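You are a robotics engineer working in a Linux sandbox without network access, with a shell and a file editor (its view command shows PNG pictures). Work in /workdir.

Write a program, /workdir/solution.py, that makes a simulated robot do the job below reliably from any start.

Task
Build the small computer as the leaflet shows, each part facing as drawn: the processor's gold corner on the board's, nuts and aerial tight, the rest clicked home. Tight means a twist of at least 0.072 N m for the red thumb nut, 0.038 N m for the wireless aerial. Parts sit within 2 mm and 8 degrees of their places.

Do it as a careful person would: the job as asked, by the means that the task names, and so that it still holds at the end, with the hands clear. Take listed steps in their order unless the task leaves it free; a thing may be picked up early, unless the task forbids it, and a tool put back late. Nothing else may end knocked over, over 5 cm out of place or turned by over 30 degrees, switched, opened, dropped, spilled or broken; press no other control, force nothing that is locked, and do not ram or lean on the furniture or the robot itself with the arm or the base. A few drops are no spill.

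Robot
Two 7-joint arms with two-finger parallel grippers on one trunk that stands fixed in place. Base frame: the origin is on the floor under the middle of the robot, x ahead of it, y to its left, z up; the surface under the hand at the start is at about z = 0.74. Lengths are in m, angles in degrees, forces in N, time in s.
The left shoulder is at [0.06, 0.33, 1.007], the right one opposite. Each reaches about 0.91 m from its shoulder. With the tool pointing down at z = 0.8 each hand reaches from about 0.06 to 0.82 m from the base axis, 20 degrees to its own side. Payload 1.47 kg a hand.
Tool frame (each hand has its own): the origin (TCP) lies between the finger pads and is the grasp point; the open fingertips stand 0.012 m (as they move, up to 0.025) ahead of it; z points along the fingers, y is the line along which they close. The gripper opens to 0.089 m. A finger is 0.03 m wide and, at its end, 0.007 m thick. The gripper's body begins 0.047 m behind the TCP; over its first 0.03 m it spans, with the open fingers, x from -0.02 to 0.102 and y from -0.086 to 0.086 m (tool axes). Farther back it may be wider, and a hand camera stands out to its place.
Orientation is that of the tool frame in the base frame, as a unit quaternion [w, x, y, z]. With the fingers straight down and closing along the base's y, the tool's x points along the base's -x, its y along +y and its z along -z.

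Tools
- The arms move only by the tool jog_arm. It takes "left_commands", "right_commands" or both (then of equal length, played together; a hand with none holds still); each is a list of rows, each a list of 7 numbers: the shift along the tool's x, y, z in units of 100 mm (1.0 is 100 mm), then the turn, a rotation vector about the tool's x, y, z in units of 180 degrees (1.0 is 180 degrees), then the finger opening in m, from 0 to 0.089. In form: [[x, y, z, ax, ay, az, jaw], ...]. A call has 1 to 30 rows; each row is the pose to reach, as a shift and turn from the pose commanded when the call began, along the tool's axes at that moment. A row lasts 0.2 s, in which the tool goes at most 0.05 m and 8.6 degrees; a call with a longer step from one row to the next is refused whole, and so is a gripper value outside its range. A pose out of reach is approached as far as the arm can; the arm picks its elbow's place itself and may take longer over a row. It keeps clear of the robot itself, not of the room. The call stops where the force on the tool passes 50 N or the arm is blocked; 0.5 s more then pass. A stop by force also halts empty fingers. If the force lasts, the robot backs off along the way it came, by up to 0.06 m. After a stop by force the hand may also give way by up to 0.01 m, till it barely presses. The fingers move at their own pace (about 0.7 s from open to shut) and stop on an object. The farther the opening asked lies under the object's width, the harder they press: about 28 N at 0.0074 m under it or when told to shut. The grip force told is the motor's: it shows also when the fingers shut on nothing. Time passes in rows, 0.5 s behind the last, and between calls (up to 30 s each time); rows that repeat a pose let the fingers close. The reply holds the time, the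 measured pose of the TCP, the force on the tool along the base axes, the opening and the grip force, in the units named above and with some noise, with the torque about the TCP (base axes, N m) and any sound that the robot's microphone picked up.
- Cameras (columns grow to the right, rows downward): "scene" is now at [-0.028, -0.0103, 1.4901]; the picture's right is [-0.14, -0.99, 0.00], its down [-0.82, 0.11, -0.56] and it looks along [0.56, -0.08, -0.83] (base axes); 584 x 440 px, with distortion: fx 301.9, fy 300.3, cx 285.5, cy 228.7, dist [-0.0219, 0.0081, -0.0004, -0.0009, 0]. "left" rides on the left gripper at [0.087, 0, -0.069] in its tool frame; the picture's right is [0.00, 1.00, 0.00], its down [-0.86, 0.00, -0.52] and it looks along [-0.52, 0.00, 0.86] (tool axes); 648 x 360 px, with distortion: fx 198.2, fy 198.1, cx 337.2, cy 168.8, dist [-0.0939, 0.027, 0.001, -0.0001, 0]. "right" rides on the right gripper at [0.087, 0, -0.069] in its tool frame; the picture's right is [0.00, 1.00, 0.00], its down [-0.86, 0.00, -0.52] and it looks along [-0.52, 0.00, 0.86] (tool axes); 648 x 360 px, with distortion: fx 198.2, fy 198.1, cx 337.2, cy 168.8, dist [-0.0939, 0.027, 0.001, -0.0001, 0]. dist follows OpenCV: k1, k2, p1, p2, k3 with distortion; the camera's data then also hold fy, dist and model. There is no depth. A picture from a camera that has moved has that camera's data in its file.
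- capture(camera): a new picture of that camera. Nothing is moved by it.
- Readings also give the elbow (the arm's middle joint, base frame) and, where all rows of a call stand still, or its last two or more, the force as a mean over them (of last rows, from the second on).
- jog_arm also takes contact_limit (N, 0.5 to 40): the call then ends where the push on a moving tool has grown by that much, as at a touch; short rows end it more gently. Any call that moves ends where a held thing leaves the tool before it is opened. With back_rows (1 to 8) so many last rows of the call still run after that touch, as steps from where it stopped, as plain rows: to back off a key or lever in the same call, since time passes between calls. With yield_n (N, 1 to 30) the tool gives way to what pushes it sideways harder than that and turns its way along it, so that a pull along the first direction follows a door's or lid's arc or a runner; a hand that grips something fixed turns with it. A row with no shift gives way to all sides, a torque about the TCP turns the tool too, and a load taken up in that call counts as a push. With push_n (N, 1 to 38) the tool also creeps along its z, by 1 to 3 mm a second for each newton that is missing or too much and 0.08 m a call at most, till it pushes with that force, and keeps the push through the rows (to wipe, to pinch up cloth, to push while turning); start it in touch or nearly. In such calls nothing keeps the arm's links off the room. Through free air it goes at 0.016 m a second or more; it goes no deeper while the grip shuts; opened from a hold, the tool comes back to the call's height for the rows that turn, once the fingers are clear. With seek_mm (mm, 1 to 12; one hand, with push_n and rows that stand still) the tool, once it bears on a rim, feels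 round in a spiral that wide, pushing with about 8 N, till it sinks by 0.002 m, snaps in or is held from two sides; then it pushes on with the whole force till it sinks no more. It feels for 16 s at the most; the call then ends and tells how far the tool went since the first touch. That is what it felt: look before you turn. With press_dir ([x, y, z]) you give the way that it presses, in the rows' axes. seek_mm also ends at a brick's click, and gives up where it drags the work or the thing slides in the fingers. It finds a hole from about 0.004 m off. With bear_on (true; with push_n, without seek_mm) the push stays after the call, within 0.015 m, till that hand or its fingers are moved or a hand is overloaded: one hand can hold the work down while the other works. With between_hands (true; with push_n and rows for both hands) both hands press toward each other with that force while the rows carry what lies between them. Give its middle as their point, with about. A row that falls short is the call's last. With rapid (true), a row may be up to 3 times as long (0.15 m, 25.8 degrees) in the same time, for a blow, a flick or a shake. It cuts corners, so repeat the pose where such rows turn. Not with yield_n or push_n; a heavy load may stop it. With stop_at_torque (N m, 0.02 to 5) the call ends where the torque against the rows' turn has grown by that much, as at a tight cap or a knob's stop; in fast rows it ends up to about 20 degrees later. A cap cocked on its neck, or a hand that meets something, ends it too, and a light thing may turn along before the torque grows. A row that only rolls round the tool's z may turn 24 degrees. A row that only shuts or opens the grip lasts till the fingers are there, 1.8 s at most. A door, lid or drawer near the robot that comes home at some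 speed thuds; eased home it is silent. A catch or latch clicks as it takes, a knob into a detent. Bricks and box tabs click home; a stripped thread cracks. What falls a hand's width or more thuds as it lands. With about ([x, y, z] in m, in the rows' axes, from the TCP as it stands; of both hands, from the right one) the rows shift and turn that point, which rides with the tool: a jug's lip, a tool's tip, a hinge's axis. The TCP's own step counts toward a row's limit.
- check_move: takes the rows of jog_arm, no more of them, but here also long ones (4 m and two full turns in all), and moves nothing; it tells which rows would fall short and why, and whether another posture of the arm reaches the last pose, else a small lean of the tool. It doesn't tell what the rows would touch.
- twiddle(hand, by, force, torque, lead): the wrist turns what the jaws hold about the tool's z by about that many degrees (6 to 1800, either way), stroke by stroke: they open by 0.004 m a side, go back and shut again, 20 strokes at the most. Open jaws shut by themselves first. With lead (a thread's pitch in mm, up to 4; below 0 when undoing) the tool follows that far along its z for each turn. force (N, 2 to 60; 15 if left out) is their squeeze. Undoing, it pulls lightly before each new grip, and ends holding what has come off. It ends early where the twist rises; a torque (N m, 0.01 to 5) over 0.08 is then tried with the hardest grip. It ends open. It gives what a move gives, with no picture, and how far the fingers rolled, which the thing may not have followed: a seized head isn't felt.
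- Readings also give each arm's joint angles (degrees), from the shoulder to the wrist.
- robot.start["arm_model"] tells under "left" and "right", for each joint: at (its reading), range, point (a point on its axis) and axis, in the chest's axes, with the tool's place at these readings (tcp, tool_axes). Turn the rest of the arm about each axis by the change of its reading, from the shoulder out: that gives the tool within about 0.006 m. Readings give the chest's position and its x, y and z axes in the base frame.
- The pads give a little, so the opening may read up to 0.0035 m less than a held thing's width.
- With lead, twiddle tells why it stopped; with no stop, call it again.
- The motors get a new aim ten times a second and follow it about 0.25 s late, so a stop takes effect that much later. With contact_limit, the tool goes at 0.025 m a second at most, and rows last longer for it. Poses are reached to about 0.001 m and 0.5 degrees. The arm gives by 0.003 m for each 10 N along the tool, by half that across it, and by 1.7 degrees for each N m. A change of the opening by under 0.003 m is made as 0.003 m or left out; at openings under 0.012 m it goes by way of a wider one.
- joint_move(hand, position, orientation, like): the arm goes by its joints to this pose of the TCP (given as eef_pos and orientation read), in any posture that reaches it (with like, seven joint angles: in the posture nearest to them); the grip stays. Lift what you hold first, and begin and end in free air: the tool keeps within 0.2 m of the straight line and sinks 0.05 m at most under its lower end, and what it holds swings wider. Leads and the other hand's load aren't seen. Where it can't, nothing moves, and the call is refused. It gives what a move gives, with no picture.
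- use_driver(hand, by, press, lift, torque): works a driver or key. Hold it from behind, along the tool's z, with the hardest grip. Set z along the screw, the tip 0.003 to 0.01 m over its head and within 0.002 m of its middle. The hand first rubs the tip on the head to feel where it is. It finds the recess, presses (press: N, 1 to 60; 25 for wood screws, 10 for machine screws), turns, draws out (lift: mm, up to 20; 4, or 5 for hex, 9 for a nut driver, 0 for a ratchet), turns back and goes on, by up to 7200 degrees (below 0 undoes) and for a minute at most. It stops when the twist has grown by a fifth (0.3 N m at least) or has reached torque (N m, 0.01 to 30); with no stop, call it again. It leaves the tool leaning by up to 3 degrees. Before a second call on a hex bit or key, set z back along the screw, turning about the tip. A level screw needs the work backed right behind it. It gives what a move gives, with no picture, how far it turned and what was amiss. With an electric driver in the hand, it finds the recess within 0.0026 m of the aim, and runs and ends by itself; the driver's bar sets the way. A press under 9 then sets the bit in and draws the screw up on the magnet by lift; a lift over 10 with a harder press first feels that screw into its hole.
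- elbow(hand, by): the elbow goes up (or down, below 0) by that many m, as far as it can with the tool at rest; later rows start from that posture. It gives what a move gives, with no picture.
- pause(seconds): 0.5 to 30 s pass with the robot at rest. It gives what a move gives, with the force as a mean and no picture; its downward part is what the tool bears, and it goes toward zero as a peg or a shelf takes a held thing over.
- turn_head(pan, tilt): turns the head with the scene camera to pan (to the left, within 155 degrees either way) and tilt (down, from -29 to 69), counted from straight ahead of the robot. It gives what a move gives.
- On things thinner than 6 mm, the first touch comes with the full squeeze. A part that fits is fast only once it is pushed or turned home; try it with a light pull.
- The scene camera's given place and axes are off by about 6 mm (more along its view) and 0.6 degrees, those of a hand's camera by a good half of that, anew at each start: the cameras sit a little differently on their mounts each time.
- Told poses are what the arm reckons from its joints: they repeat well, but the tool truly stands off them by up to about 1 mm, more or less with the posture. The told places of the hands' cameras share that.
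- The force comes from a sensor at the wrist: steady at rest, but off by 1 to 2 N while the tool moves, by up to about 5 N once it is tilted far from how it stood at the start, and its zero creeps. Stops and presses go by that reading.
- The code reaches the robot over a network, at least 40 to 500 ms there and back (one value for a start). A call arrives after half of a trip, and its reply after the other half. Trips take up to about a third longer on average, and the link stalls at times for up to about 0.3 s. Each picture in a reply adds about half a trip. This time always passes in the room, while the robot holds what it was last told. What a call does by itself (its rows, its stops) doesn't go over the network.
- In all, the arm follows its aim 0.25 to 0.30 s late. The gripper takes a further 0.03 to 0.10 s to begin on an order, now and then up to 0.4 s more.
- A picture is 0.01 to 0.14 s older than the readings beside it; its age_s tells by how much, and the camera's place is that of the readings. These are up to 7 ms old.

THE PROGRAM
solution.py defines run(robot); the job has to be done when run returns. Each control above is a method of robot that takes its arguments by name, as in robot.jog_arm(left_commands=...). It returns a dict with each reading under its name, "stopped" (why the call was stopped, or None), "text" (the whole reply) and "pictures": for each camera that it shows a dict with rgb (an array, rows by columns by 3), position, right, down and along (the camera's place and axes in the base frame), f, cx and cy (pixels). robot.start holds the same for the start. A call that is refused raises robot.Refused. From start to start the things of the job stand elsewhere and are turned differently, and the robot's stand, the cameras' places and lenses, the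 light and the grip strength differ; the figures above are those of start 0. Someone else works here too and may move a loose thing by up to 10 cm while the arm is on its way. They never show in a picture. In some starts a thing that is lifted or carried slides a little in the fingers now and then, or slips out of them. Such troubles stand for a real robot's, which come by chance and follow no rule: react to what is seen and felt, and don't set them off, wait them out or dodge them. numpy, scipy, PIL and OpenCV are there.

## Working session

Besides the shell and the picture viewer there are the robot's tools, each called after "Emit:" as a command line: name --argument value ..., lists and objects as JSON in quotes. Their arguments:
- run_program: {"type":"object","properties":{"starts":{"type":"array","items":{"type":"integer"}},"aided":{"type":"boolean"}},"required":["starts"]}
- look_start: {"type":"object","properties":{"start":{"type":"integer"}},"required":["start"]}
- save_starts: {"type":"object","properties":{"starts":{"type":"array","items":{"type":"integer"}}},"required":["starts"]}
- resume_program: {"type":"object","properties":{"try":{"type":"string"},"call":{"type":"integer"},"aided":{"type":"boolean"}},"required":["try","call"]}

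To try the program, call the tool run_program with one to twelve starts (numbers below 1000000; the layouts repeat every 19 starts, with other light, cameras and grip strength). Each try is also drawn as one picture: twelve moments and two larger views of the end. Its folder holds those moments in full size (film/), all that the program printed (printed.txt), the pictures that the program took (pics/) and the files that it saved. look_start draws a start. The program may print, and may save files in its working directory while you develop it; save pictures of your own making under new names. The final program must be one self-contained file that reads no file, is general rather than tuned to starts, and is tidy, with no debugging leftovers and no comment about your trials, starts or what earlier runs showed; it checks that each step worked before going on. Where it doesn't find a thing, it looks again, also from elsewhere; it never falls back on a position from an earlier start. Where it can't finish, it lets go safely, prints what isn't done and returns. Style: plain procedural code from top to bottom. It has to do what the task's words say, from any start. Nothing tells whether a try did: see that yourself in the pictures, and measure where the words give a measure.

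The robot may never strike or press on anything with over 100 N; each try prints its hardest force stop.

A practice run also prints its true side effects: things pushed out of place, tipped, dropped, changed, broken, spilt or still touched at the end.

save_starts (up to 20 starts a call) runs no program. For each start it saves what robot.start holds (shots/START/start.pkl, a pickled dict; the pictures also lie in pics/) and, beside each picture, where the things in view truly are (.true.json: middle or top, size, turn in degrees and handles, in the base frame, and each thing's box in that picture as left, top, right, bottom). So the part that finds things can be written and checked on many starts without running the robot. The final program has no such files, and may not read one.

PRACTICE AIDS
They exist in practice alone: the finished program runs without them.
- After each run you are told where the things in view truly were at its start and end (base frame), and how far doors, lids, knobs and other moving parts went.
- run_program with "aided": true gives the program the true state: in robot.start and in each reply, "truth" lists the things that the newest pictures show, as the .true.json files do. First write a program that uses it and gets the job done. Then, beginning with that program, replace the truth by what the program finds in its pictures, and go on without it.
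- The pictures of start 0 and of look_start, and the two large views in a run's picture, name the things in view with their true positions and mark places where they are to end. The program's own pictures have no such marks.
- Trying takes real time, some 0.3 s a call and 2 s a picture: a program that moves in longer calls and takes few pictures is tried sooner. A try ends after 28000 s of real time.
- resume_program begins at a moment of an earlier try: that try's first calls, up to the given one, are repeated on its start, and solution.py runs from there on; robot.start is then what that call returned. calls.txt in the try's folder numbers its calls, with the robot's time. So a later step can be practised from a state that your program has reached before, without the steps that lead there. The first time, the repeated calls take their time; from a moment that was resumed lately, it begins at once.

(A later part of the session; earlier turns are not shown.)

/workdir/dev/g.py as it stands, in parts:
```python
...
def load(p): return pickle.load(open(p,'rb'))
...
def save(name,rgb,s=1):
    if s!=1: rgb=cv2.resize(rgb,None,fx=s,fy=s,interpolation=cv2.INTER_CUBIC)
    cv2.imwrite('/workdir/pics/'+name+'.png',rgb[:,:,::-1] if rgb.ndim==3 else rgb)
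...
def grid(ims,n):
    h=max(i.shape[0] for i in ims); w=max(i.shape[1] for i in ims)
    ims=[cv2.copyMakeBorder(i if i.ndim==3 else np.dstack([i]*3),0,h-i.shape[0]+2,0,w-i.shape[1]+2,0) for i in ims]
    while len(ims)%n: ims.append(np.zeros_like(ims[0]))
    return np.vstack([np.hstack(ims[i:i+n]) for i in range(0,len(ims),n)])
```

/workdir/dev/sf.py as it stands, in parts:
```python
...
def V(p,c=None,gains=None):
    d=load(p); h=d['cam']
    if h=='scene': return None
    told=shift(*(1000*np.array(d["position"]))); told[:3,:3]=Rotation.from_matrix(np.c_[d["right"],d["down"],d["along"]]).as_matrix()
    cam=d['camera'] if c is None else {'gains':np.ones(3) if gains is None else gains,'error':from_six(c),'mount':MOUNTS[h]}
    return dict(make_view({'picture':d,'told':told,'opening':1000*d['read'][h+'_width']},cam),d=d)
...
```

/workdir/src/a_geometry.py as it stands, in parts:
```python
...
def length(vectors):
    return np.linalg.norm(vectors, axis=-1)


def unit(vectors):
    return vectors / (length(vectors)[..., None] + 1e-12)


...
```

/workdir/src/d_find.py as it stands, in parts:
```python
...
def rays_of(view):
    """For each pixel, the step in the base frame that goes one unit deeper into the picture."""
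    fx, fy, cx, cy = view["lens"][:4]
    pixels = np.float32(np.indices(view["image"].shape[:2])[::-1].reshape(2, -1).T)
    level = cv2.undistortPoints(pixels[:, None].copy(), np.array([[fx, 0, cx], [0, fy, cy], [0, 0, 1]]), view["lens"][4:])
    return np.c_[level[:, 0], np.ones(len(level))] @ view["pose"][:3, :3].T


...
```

```bash
cd /workdir/dev && export OMP_NUM_THREADS=1 && cat > dk.py <<'E'
from sf import *
crops=[]
for r in ['030_start38','030_start45']:
    A=np.zeros((3,3)); b=np.zeros(3); L=[]
    for p in sorted(glob.glob(f'/workdir/runs/{r}/snap*')):
        v=V(p,c=np.zeros(9)); rgb=np.array(v['d']['rgb']); g=cv2.GaussianBlur(rgb.astype(np.float32),(0,0),1.5)[...,1]
        if g.max()>60:
            m=g>0.5*g.max(); ys,xs=np.nonzero(m); y,x=ys.mean(),xs.mean()
            ray=unit(rays_of(v).reshape(360,648,3)[int(round(y)),int(round(x))]); o=v['pose'][:3,3]
            P=np.eye(3)-np.outer(ray,ray); A+=P; b+=P@o; L.append((P,o))
            print(r,p[-9:],x.round(),y.round(),m.sum(),rgb[int(y),int(x)],o,ray)
            c=cv2.getRectSubPix(rgb,(50,50),(x,y)); crops.append(cv2.resize((255*(c/255)**0.6).astype(np.uint8),None,fx=4,fy=4,interpolation=cv2.INTER_NEAREST))
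    X=np.linalg.lstsq(A,b,rcond=None)[0]; print(r,X,[length(P@(X-o)).round(1) for P,o in L])
save('a',grid(crops,5))
E
python3 dk.py; python3 - <<'E'
import json
for s in [38,45,0,7]:
  names=set()
  for c in ['scene','left','right']:
    t=json.load(open(f'/workdir/shots/{s}/pics/000_{c}.true.json'))
    names|={x['name'] for x in t['things']}; k=t.keys()
  print(s,k,names)
E
```

```text
030_start38 _002_.pkl 25.0 105.0 173 [ 90 195 180] [ 560.9   42.5 1144.4] [ 0.84 -0.07 -0.53]
030_start38 [ 560.83   42.51 1144.45] [np.float64(0.0)]
030_start45 _003_.pkl 96.0 241.0 117 [100 220 201] [ 331.4   42.7 1144.5] [ 0.77  0.34 -0.53]
030_start45 _006_.pkl 645.0 72.0 49 [ 72 161 137] [ 560.   -42.2 1144.6] [ 0.82  0.16 -0.54]
030_start45 _009_.pkl 491.0 357.0 62 [ 80 186 176] [ 585.4  351.6 1144.4] [-0.51  0.73 -0.46]
030_start45 [ 611.41  108.86 1110.24] [np.float64(132.5), np.float64(139.6), np.float64(174.7)]
38 dict_keys(['time_s', 'things']) {'yellow power module', 'open computer frame', 'red thumb nut', 'new processor', 'black spacer', 'short memory module', 'finned heat sink', 'small cooling fan', 'red graphics card', 'blue mainboard'}
45 dict_keys(['time_s', 'things']) {'short memory module', 'yellow power module', 'finned heat sink', 'open computer frame', 'red thumb nut', 'new processor', 'small cooling fan', 'black spacer', 'blue mainboard'}
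0 dict_keys(['time_s', 'things']) {'yellow power module', 'open computer frame', 'red thumb nut', 'new processor', 'black spacer', 'short memory module', 'finned heat sink', 'small cooling fan', 'red graphics card', 'blue mainboard'}
7 dict_keys(['time_s', 'things']) {'short memory module', 'yellow power module', 'finned heat sink', 'open computer frame', 'red thumb nut', 'new processor', 'small cooling fan', 'black spacer', 'blue mainboard'}
```

View /workdir/pics/a.png

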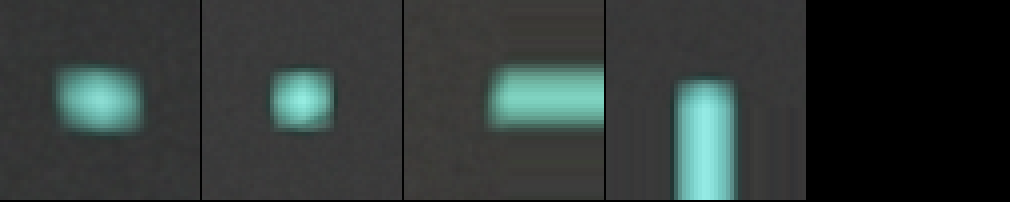

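```bash
cd /workdir && python3 - <<'E'
import cv2,numpy as np,pickle
f=cv2.imread('runs/030_start38/film.png'); a=f[5:195,30:290]; print(np.unique(a.reshape(-1,3),axis=0,return_counts=True))
f=cv2.imread('runs/030_start45/film.png'); a=f[5:195,30:290]; print(np.unique(a.reshape(-1,3),axis=0,return_counts=True)[1][:5])
for s in (38,45):
    d=pickle.load(open(f'shots/{s}/start.pkl','rb'))
    for k,v in d['pictures'].items():
        r=np.array(v['rgb']); print(s,k,{a:b for a,b in v.items() if a not in('rgb','position','right','down','along','dist')}, r[:3].min((1,2)), (r.max(2)<8).sum())
E
cp solution.py dev/solution_run030.py
cat > solution.py <<'E'
import numpy as np, pickle
def run(robot):
    out=[]
    def shot(tag,cams=("scene","left","right")):
        for c in cams:
            r=robot.capture(camera=c); rgb=np.array(r["pictures"][c]["rgb"]); out.append((tag,c,rgb))
            print(tag,c,round(float(rgb.mean()),1),round(float(rgb.std()),1),rgb.max(), r["text"][:80].replace("\n"," ") if c=="scene" and tag=="start" else "")
    shot("start")
    for pan,tilt in [(0,69),(40,45),(-60,20),(0,-25),(140,10)]:
        robot.turn_head(pan=pan,tilt=tilt); shot(f"head{pan},{tilt}",("scene","left"))
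    robot.turn_head(pan=0,tilt=55); robot.pause(seconds=30); shot("later")
    for k in range(12): 
        r=robot.capture(camera="left"); out.append(("rep","left",np.array(r["pictures"]["left"]["rgb"])))
    pickle.dump(out,open("dark.pkl","wb"))
E
```

```text
(array([[20, 20, 20]], dtype=uint8), array([49400]))
[    4     2     6     1 49345]
38 scene {'f': 285.2, 'cx': 285.5, 'cy': 228.7, 'fy': 283.7, 'model': 'radial', 'age_s': 0.043} [ 0 13 13] 148
38 right {'f': 198.2, 'cx': 337.2, 'cy': 168.8, 'fy': 198.1, 'model': 'radial', 'age_s': 0.022} [14 14 15] 0
38 left {'f': 198.2, 'cx': 337.2, 'cy': 168.8, 'fy': 198.1, 'model': 'radial', 'age_s': 0.035} [14 14 15] 0
45 scene {'f': 245.6, 'cx': 285.5, 'cy': 228.7, 'fy': 244.3, 'model': 'radial', 'age_s': 0.046} [ 0 13 12] 122
45 right {'f': 198.2, 'cx': 337.2, 'cy': 168.8, 'fy': 198.1, 'model': 'radial', 'age_s': 0.041} [16 17 17] 0
45 left {'f': 198.2, 'cx': 337.2, 'cy': 168.8, 'fy': 198.1, 'model': 'radial', 'age_s': 0.022} [18 19 19] 0
```

Emit:
run_program --starts '[45]'

```text
start 45: the program ran to its end; ended at 51 s after 35 calls; force stops 0; side effects: none; picture: runs/034_start45/film.png
truly, at the start (base frame, m): open computer frame middle [0.504, 0.021, 0.757], turned 95.0 degrees; blue mainboard middle [0.482, 0.28, 0.781], turned -90.0 degrees; new processor middle [0.322, -0.155, 0.756], turned -90.0 degrees; black spacer middle [0.341, -0.088, 0.747], turned 39.0 degrees; black spacer middle [0.286, 0.214, 0.747], turned -92.0 degrees; black spacer middle [0.412, 0.408, 0.747], turned 11.0 degrees; black spacer middle [0.283, 0.252, 0.747], turned -31.0 degrees; red thumb nut middle [0.333, 0.001, 0.746], turned 125.0 degrees; red thumb nut middle [0.332, 0.223, 0.746],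 turned 173.0 degrees; red thumb nut middle [0.291, 0.356, 0.746], turned -63.0 degrees; red thumb nut middle [0.306, 0.151, 0.746], turned 96.0 degrees; short memory module middle [0.413, -0.185, 0.761], turned -90.0 degrees; short memory module middle [0.459, -0.185, 0.761], turned -90.0 degrees; finned heat sink middle [0.363, -0.338, 0.758], turned -1.0 degrees; small cooling fan middle [0.476, -0.466, 0.747], turned 98.0 degrees; yellow power module middle [0.525, -0.165, 0.764], turned -90.0 degrees
truly, at the end (base frame, m): open computer frame middle [0.504, 0.021, 0.757], turned 95.0 degrees; blue mainboard middle [0.482, 0.28, 0.781], turned -90.0 degrees; new processor middle [0.322, -0.155, 0.756], turned -90.0 degrees; black spacer middle [0.341, -0.088, 0.747], turned 39.0 degrees; black spacer middle [0.286, 0.214, 0.747], turned -92.0 degrees; black spacer middle [0.412, 0.408, 0.747], turned 11.0 degrees; black spacer middle [0.283, 0.252, 0.747], turned -31.0 degrees; red thumb nut middle [0.333, 0.001, 0.746], turned 125.0 degrees; red thumb nut middle [0.332, 0.223, 0.746], turned 173.0 degrees; red thumb nut middle [0.291, 0.356, 0.746], turned -63.0 degrees; red thumb nut middle [0.306, 0.151, 0.746], turned 96.0 degrees; short memory module middle [0.413, -0.185, 0.761], turned -90.0 degrees; short memory module middle [0.459, -0.185, 0.761], turned -90.0 degrees; finned heat sink middle [0.363, -0.338, 0.758], turned -1.0 degrees; small cooling fan middle [0.476, -0.466, 0.747], turned 98.0 degrees; yellow power module middle [0.525, -0.165, 0.764], turned -90.0 degrees
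start scene 19.0 3.6 216 taken
start left 21.6 1.0 26 
start right 21.8 1.5 29 
head0,69 scene 19.0 3.8 221 
head0,69 left 19.3 1.3 156 
head40,45 scene 19.0 3.0 33 
head40,45 left 20.2 1.0 24 
head-60,20 scene 19.0 3.0 34 
head-60,20 left 19.1 1.0 23 
head0,-25 scene 19.0 3.0 34 
head0,-25 left 21.6 1.0 26 
head140,10 scene 19.0 3.0 34 
head140,10 left 20.5 1.0 24 
later scene 19.0 3.0 34 
later left 22.1 1.0 26 
later right 21.4 1.5 29
```

```bash
cd /workdir && cp dev/solution_run030.py solution.py && python3 - <<'E'
import cv2,numpy as np,pickle
o=pickle.load(open('runs/034_start45/dark.pkl','rb'))
L=np.array([r/r.mean() for t,c,r in o if c=='left']); print(len(L),[ (t,int(r.max()),np.unravel_index(r[...,1].argmax(),r.shape[:2])) for t,c,r in o if r.max()>60])
m=np.median(L,0); m=cv2.GaussianBlur(m.astype(np.float32),(0,0),2); print(m.std())
a=np.clip(128+(m-m.mean((0,1)))/m.std()*40,0,255).astype(np.uint8)
b=cv2.imread('shots/7/pics/000_left.png')
cv2.imwrite('pics/a.png',cv2.resize(np.hstack([a[...,::-1],b]),None,fx=.8,fy=.8))
E
```

```text
19 [('start', 216, (np.int64(121), np.int64(532))), ('head0,69', 221, (np.int64(92), np.int64(225))), ('head0,69', 156, (np.int64(359), np.int64(193)))]
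0.027327683
```

View /workdir/pics/a.png

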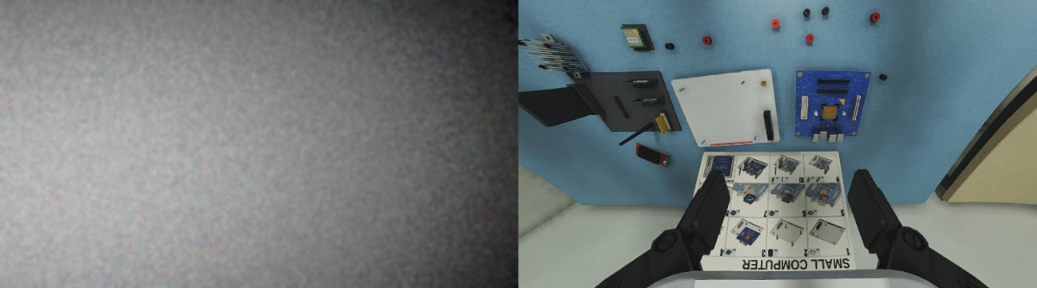

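```bash
cd /workdir && dev/steps.sh 030_start{39,40,41,42,43,44,46,47} | cut -c1-600; grep -c "leant on" runs/030*/texts.txt; cat dev/steps.sh dev/lg.sh
```

```text
030_start39: sp@82:18 sp@100:18 sp@118:19 sp@137:20 bo@157:22 nu@179:26 nu@205:33 nu@238:65Ps nu@303:35 pr@338:29 he@367:30 fa@397:33 me@430:30 me@460:23 gr@483:66Hif po@549:31 ae@580:27 dr@607:47if
030_start40: sp@82:19 sp@101:26 sp@127:24 sp@151:18 bo@169:22 nu@191:24 nu@215:31 nu@246:28 nu@274:28 pr@302:23 he@325:52fif fa@377:54fif me@431:24 me@455:25 gr@480:62Hif po@542:27 ae@569:25 dr@594:44if
030_start41: sp@79:19 sp@98:62cPsf sp@160:19 sp@179:63sssf bo@242:22 nu@264:32 nu@296:26 nu@322:25 nu@347:28 pr@375:20 he@395:44fp fa@439:26 me@465:25 me@490:27 gr@517:57Hif po@574:27 ae@601:106LssHi dr@707:48if
030_start42: sp@79:21 sp@100:20 sp@120:19 sp@139:22 bo@161:22 nu@183:27 nu@210:26 nu@236:26 nu@262:26 pr@288:19 he@307:52fif fa@359:30 me@389:24 me@413:23 gr@436:62Hif po@498:29 ae@527:26 dr@553:47if
030_start43: sp@85:18 sp@103:17 sp@120:53sssf sp@173:19 bo@192:22 nu@214:26 nu@240:32 nu@272:25 nu@297:33 pr@330:59Lss he@389:50fif fa@439:28 me@467:25 me@492:25 gr@517:61Hif po@578:28 ae@606:25 dr@631:47if
030_start44: sp@80:19 sp@99:19 sp@118:53ssssf sp@171:18 bo@189:22 nu@211:26 nu@237:27 nu@264:28 nu@292:26 pr@318:105LsLsMs he@423:96fPsLssf fa@519:26 me@545:143LssPsHif me@688:49fif gr@737:59Hif po@796:30 ae@826:26 dr@852:46if
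030_start46: sp@83:19 sp@102:18 sp@120:19 sp@139:26 bo@165:28 nu@193:28 nu@221:26 nu@247:25 nu@272:29 pr@301:24 he@325:29 fa@354:108ssLssf me@462:26 me@488:148LsssssssssLssssssssssssf gr@636:71Hif po@707:24 ae@731:31 dr@762:44if
030_start47: sp@82:19 sp@101:20 sp@121:19 sp@140:17 bo@157:22 nu@179:27 nu@206:24 nu@230:29 nu@259:26 pr@285:20 he@305:28 fa@333:36 me@369:25 me@394:25 gr@419:59Hif po@478:28 ae@506:25 dr@531:47if
runs/030_start38/texts.txt:0
runs/030_start39/texts.txt:0
runs/030_start40/texts.txt:0
runs/030_start41/texts.txt:0
runs/030_start42/texts.txt:0
runs/030_start43/texts.txt:0
runs/030_start44/texts.txt:0
runs/030_start45/texts.txt:0
runs/030_start46/texts.txt:0
runs/030_start47/texts.txt:0
#!/bin/bash
# steps.sh RUN...: calls per step and notable events
for r in "$@"; do echo -n "$r: "; awk '{c=substr($2,2)+0} /MARK step/{if(n!="")printf "%s@%d:%d%s ", n, s, c-s, ev; n=substr($6,1,2); s=c; ev=""} / LOST /{ev=ev"L"} / MISSED /{ev=ev"M"} / put down /{ev=ev"P"} / sighted /{ev=ev"s"} / check /{ev=ev"c"} / pressed /{ev=ev"p"} / inspected /{ev=ev"i"} /INJECT drop/{ev=ev"D"} / meeting /{ev=ev"H"} / fed /{ev=ev"f"} /fell short/{ev=ev"F"} END{printf "%s@%d:%d%s\n", n, s, c-s, ev}' /workdir/runs/$r/log.txt | sed -E 's/([0-9])f( |$)/\1\2/g'; done
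#!/bin/bash
# lg.sh RUN [from-call] [to-call]: the log without plain moves (ALL=1: with)
sed -E "s/,? ?'hardest press[^}]*\}/}/; s/ \{\}//" /workdir/runs/$1/log.txt | awk -v f=${2:-0} -v t=${3:-99999} -v all=${ALL:-0} '{c=substr($2,2)+0} c>=f && c<=t && (all || !/ view | cand |untwisted/ && (!/  mv/ || (/stop|heard/ && !/contact_limit.: 3.*as much as/)))' | sed -e "s/the force on the tool changed by as much as was asked/contact/; s/^ *[0-9.]* //; s/  */ /g; s/\[ /[/g; s/ \]/]/g; s/'//g; s/edges /e/; s/colours /c/; s/\(\.[0-9]\)[0-9]\+\([] ]\)/\1\2/g" | cut -c1-${W:-230}
```

```bash
cd /workdir && cat src/h_job.py
```

```text
# ---------------------------------------------------------------- fitting

PROBES = [(1.6, 0), (-1.6, 0), (0, 1.6), (0, -1.6), (3.2, 0), (-3.2, 0), (1.6, 1.6), (1.6, -1.6), (-1.6, 1.6), (-1.6, -1.6)]


def off_seat(job, name, seat):
    """How far a part is from its seat: sideways, upward and in its turn."""
    off = inverse(job["poses"]["frame"] @ seat) @ job["poses"][name]
    yaw = min(abs(wrap(heading(off) - yaw)) for yaw in seat_turns(name)) * (kind_of(name) not in ROUND)
    return length(off[:2, 3]), off[2, 3], max(tilt(off), yaw)


def is_seated(job, name, seat):
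    aside, above, turned = off_seat(job, name, seat)
    return aside < 1.8 and abs(above) < 1.5 and turned < (1.2 if name == "board" else 4)


def note_seated(job, name, seat):
    job["poses"][name], job["rides on"][name] = job["poses"]["frame"] @ seat, "frame"


def bring_over(job, hand, seat, entry):
    """Carries the held part to just over its seat. Gives the tool's pose with the part seated, if it got there."""
    name = hand["holds"]

    def tool_at(yaw):
        return job["poses"]["frame"] @ seat @ turn(z=yaw) @ inverse(hand["load"])

    def cost(yaw):
        tool = tool_at(yaw)
        tight = crowding(shift(z=4) @ tool, hand["held_width"], things_round(job, name, tool))[0]
        if kind_of(name) in TWISTS:
            return tight + reach_cost(hand, tool) + abs(arm_at(hand, tool @ turn(z=100))[1]) / 20
        return tight + reach_cost(hand, tool) - tool[:2, 0] @ (tool - job["poses"]["frame"])[:2, 3] / 100
    yaw = min(seat_turns(name), key=cost)
    if name == "board":
        # The board would hide the frame from right above.
        view = view_from(job, hand, shift(*(55 * job["poses"]["frame"][:3, 1] + [0, 0, 25])) @ tool_at(yaw))
        job["frame lost"] = not fit_group(job, "frame", [view])
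    if hand["holds"]:
        travel(job, hand, shift(z=entry + 14) @ tool_at(yaw))
    if not hand["holds"]:
        return None
    view = take_view(hand)
    if name == "board":
        note_slip(job, hand, slip_in(view, hand, view["tool"])[0])
    else:
        job["frame lost"] = not fit_group(job, "frame", [view])
    if kind_of(name) in ("spacer", "nut"):
        slip, edges = slip_in(view, hand, view["tool"])
        if edges < 0.6 or abs(slip[0]) > 3:
            return None
    return None if job["frame lost"] else tool_at(yaw)


def height_over(hand, tool):
    return hand["pose"][2, 3] - tool[2, 3]


def lower_onto(hand, tool, entry):
    """Brings the held part down on its seat from just above, till it bears on something."""
    if height_over(hand, tool) < entry + 8:
        above = at_height(tool, max(hand["pose"][2, 3], tool[2, 3] + entry) + 4)
        move(hand, at_height(hand["aim"], above[2, 3]), above, step=4, rest=1)
    elif not move(hand, shift(z=entry + 3) @ tool, step=4, rest=1, contact_limit=4):
        return
    if is_gripping(hand):
        move(hand, shift(z=-3) @ tool, step=1.5, contact_limit=3)


def slide_in(hand, tool, rim):
    """Leans lightly on a part that bears on its seat's rim. Tells whether it is past the rim."""
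    if height_over(hand, tool) > rim - 2.5:
        push(hand, 4)
    if rim - 2.5 < height_over(hand, tool) < rim - 1.2:
        push(hand, 9)
    log("fed", to_six(inverse(tool) @ hand["pose"]), hand["force"], hand["torque"])  # DEV
    return height_over(hand, tool) < rim - 2.5


def start_thread(hand):
    """Gives the held part half a turn under a light push. Tells whether it then withstands a light pull."""
    start = hand["aim"]
    for _ in range(2):
        play(hand, [hand["aim"] @ turn(z=angle) for angle in range(10, 101, 10)], push_n=3)
    bearing = hand["pose"]
    for rise in (1.5, 3):
        move(hand, shift(z=rise) @ bearing, rest=2)
        log("pulled", to_six(inverse(bearing) @ hand["pose"]), hand["force"])  # DEV
        if hand["force"][2] > 1.3:
            move(hand, bearing, rest=1)
            return True
    move(hand, at_height(start, bearing[2, 3] + 4))
    return False


def feed_in(job, hand, seat, entry):
    """Enters the held part at its seat: by sight, by sight again, then by feel. Gives the tool's pose when seated."""
    kind, rim, tool, away = kind_of(hand["holds"]), entry, None, 1
    for attempt, (x, y) in enumerate([(0, 0), (0, 0), *PROBES]):
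        if attempt == 1 and kind in (*TOPS, "aerial") and not inspect_load(job, hand):
            break
        if attempt < 2:
            tool = bring_over(job, hand, seat, entry)
        if tool is None:
            break
        lower_onto(hand, tool @ shift(away * x, y), entry)
        if not still_holds(job, hand):
            break
        log("lowered", to_six(inverse(tool) @ hand["pose"]), hand["force"])  # DEV
        if kind == "processor" or (start_thread(hand) if kind in TWISTS else slide_in(hand, tool, rim)):
            return tool
        if not still_holds(job, hand) or (attempt > 0 and height_over(hand, tool) > entry + 4):
            break
        if attempt == 1:
            rim, away = max(rim, height_over(hand, tool)), -1 if hand["torque"][1] > 0 else 1
    return None


def tighten(hand, twist):
    """Screws the held part down till the twist is reached twice running. Tells whether it was."""
    tight, lowest = 0, hand["pose"][2, 3] - 4
    for _ in range(7):
        reply = hand["robot"].twiddle(hand=hand["name"], by=1800, force=25, torque=twist, lead=0.7)
        note_readings(hand, reply)
        log_move(hand, hand["pose"], "twiddle stop", reply)  # DEV
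        hand.update(holds=None, opening=hand["width"])
        tight = tight + 1 if "rose to the torque" in str(reply["stopped"]) else 0
        if tight == 2:
            break
        if hand["pose"][2, 3] < lowest - 1:
            move(hand, at_height(hand["aim"], lowest))
    return tight == 2


def push_home(hand, tool, clicks):
    """Pushes harder and harder till there have been more clicks or the fingers slide. Tells whether it clicked."""
    for force in (12, 24, 38):
        if hand["clicks"] == clicks and height_over(hand, tool) > -2.5 - force / 12:
            push(hand, force)
    return hand["clicks"] > clicks


def press_home(job, hand, name):
    """Presses a part in its seat with the fingertips. Tells whether it clicked or went all the way."""
    opening, clicks = max(hand["held_width"] - 13, 0), hand["clicks"]
    top = apply(job["poses"][name], TOPS[kind_of(name)])
    tool = pointing(top, wrist_angles(hand, hand["aim"])[0]) @ shift(0, 0 if opening else 3.7, -tip_depth(opening))
    move(hand, at_height(hand["aim"], tool[2, 3] + 30), shift(z=30) @ tool, step=10)
    set_opening(hand, opening)
    touched = not move(hand, shift(z=-3) @ tool, step=3, contact_limit=3) and height_over(hand, tool) < 8
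    log("touched", to_six(inverse(tool) @ hand["pose"]), hand["force"], hand["torque"])  # DEV
    home = touched and (push_home(hand, tool, clicks) or abs(height_over(hand, tool)) < 0.8)
    log("pressed", home, to_six(inverse(tool) @ hand["pose"]), hand["force"])  # DEV
    relax(hand)
    move(hand, shift(z=30) @ hand["aim"], step=10)
    return home


def seen_in_seat(job, name, seat, view):
    """Tells whether the view shows a part in its seat."""
    kind, pose = kind_of(name), job["poses"][name]
    others = things_round(job, name, pose)
    job["poses"][name], edges = refine(SHAPES[kind], pose, [view], [1, 1, 1, 2, 2, 0.01 if kind in ROUND else 2], others)
    colours = likeness(SHAPES[kind], job["poses"][name], [view], others)
    log("seated", name, to_six(inverse(pose) @ job["poses"][name]), "edges %.2f colours %.2f" % (edges, colours))  # DEV
    seen = edges + colours > 1.15 and is_seated(job, name, seat)
    note_seated(job, name, seat)
    return seen


def fit_part(job, hand, seat, tool, clicks):
    """Sends a part that has entered its seat home and lets go of it. Tells whether it is home.

    The clicks are those that the hand had heard before the part entered.
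    """
    name, kind = hand["holds"], kind_of(hand["holds"])
    clicked = kind in TOPS and push_home(hand, tool, clicks)
    tight = kind not in TWISTS or tighten(hand, TWISTS[kind])
    log("home", clicked, tight, to_six(inverse(tool) @ hand["pose"]), hand["force"])  # DEV
    let_go(job, hand, 45)
    note_seated(job, name, seat)
    view = take_view(hand)
    fit_group(job, "frame", [view])
    if (clicked or press_home(job, hand, name)) if kind in TOPS else (tight and seen_in_seat(job, name, seat, view)):
        return True
    if kind in TWISTS and tight:
        job["tight"].add(name)
    forget(job, name)
    return False


# ---------------------------------------------------------------- the job


def lies_under_board(job, name):
    return clearance(shape_of(name), shift(z=20) @ job["poses"][name], [(SHAPES["board"], job["poses"]["board"])]) < -1


def set_board_aside(job):
    """Takes the board off its stand, to get at what lies under its rim."""
    job["board aside"] = True
    plan = take_hold(job, "board", BOARD_SEAT)
    if plan and lift(job, plan["hand"]):
        put_down(job, plan["hand"])
    look_again(job, "board")


def find_part(job, name):
    """Makes sure that the places of the frame and of a part are noted and the part is free. Tells whether they are."""
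    if job["frame lost"]:
        job["frame lost"] = not find_group_again(job, "frame")
    job["just found"] = name if name not in job["poses"] and look_again(job, name) else None
    if kind_of(name) == "spacer" and not job["board aside"] and (name not in job["poses"] or lies_under_board(job, name)):
        set_board_aside(job)
        return find_part(job, name)
    return name in job["poses"] and not job["frame lost"]


def try_to_fit(job, name, seat, entry):
    """One try at a step, from taking the part to checking it in its seat. Tells whether it is home."""
    kind = kind_of(name)
    if (kind not in (*TOPS, *TWISTS) or name in job["tight"]) and is_seated(job, name, seat):
        note_seated(job, name, seat)
        return True
    plan = take_hold(job, name, seat)
    if not plan:
        return False
    hand, (aside, above, turned) = plan["hand"], off_seat(job, name, seat)
    if kind in TWISTS and plan["grip"]["use"] == "fitting" and aside < 2 and above < entry + 1 and turned < 8:
        return fit_part(job, hand, seat, shift(z=-above) @ hand["pose"], hand["clicks"])
    if not lift(job, hand):
        return False
    if plan["grip"]["use"] != "fitting":
        hand = plan["next_grip"] and change_hands(job, hand, plan["next_grip"])
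        if not hand or kind in STURDY:
            return False
    if (plan["next_grip"] or kind == "drive") and not inspect_load(job, hand):
        return False
    clicks = hand["clicks"]
    tool = feed_in(job, hand, seat, entry)
    return tool is not None and fit_part(job, hand, seat, tool, clicks)


def do_step(job, kind, seat, entry):
    """Fits the next part of a kind. Tells whether it is home."""
    name = next(name for name in PARTS if kind_of(name) == kind and job["rides on"].get(name) != "frame")
    job["failed"], searches = [], 0
    for _ in range(9):
        if not find_part(job, name):
            searches += 1
        elif try_to_fit(job, name, seat, entry):
            return True
        for hand in job["hands"]:
            if still_holds(job, hand):
                put_down(job, hand)
        if searches == 2:
            break
    return False


def run(robot):
    job = {"hands": [new_hand(robot, "left"), new_hand(robot, "right")], "poses": {}, "rides on": {}, "last seen": {},
           "failed": [], "tight": set(), "just found": None, "frame lost": False, "board aside": False,
           "chance": np.random.default_rng(0)}
    job = resumed(job, robot)  # DEV
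    steps = list(STEPS)
    if job["poses"] or any(take_stock(job, offset) for offset in (0, 25, -20)):  # DEV
    #FINAL if any(take_stock(job, offset) for offset in (0, 25, -20)):
        while steps and (skip_step(job, len(STEPS) - len(steps), steps[0][0]) or do_step(job, *steps[0])):  # DEV
        #FINAL while steps and do_step(job, *steps[0]):
            steps.pop(0)
    for hand in job["hands"]:
        park(job, hand)
    print("Not done: " + ", ".join(kind for kind, _, _ in steps) if steps else "The computer is built.")
```

```bash
cd /workdir && W=150 dev/lg.sh 030_start46 488 636 | grep -v elbow | head -70
```

```text
c488 group frame [-0.1 -0.1 0.2 -0.2 0.1 0.0] e0.90
c488 MARK step 13 memory
c488 plan memory 2 right cost 4.8 3.8 13.8 [-90.1 0.0 0.0] [-0. 0. 39.7] fitting
c494 group holder [0.0 -0.1 0.2 0. 0.0 0.0] e0.91
c496 closed memory 2 4.0 3.8 [-0.3 0.5 0.1 -0.2 0.1 -0.0] [-0.3 -0.8 0.4]
c497 mv r [408.8 -84.9 816.1] err [0.2 -0.3 0.3 -0.0 -0.1 0.0] F [-0. -0.9 0.5] w 0.0 {stopped: in row 4 (right hand): the held thing left the tool}
c498 LOST memory 2
c514 sighted memory 2 25 1.8 [408.9 -85.3 761.7] tilt 7
c514 sighted memory 2 50 1.8 [408.9 -85.3 761.7] tilt 7
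c514 sighted memory 2 100 1.8 [408.9 -85.3 761.7] tilt 7
c527 sighted memory 2 130 1.7 [409.0 -84.9 759.9] tilt 10
c527 sighted memory 2 250 0.4 [432.3 125.8 781.4] tilt 71
c527 sighted memory 2 250 0.1 [359.7 68.5 742.] tilt 90
c542 sighted memory 2 25 1.8 [409.1 -85.5 762.1] tilt 7
c542 sighted memory 2 50 1.7 [409.8 -85.4 759.0] tilt 6
c542 sighted memory 2 100 1.7 [409.9 -85.4 759.] tilt 6
c542 plan memory 2 right cost 4.7 3.8 13.8 [-90.1 0.0 -0.] [-0. 0. 39.7] fitting
c547 group holder [0.0 -0.0 0.1 -0.0 0.0 -0.1] e0.85
c549 closed memory 2 4.0 3.8 [0.8 0.5 -0.3 -0.1 0.0 -0.2] [-0. -0.4 0.2]
c550 mv r [408.9 -85.2 815.8] err [-0.1 -0.5 -0.3 0. 0.0 0.1] F [0.0 -0.8 0.6] w 0.0 {stopped: in row 4 (right hand): the held thing left the tool}
c551 LOST memory 2
c568 sighted memory 2 25 1.6 [408.4 -85.0 759.8] tilt 4
c568 sighted memory 2 50 1.6 [408.4 -85.0 759.8] tilt 4
c568 sighted memory 2 100 1.6 [408.4 -85.0 759.8] tilt 4
c581 sighted memory 2 130 1.5 [408.7 -84.7 758.4] tilt 3
c581 sighted memory 2 250 0.6 [428.1 139.0 776.0] tilt 77
c581 sighted memory 2 250 1.5 [408.7 -84.8 758.4] tilt 3
c597 sighted memory 2 25 1.7 [408.3 -84.9 759.2] tilt 4
c597 sighted memory 2 50 1.7 [408.3 -84.9 759.0] tilt 4
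c597 sighted memory 2 100 1.7 [408.4 -84.9 758.9] tilt 3
c612 sighted memory 2 25 1.6 [409.7 -85.4 757.9] tilt 5
c612 sighted memory 2 50 1.6 [409.7 -85.4 757.9] tilt 5
c612 sighted memory 2 100 1.7 [408.0 -84.9 760.6] tilt 5
c612 plan memory 2 right cost 4.5 3.8 13.8 [-90.2 0.0 0.0] [-0. 0. 39.7] fitting
c617 group holder [0.0 -0.2 0.4 0.0 0.0 0.1] e0.84
c619 closed memory 2 4.0 3.8 [0.1 0.1 -0.3 0.2 -0.0 -0.2] [-0.3 -0.3 0.5]
c625 group frame [0.0 -0.0 0.1 -0.2 0.2 0.0] e0.88
c627 lowered [-0.0 0.4 -1.1 0.0 -0.0 0.0] [-0.4 -0.9 -0.5]
c627 fed [-0.0 0.4 -1.1 0.0 -0.0 0.0] [-0.4 -0.9 -0.5] [-0.1 0.0 0.0]
c630 mv r [316.5 147.5 803.8] err [-0.2 -0.4 -5.3 -0.3 0.3 0.0] F [-14.4 -7.6 -36.6] w 4.0 {push_n: 38} {heard: snap}
c630 home True True [0.4 0.1 0.7 -0.3 0.3 0.0] [-14.4 -7.6 -36.6]
c636 group frame [0.3 -0.1 0.1 -0.1 0.2 0.0] e0.87
c636 MARK step 14 graphics card
c636 plan graphics card right cost 16.8 54.2 64.2 [-267.3 24.4 8.7] [-16.0 -50.6 35.1] handover
```

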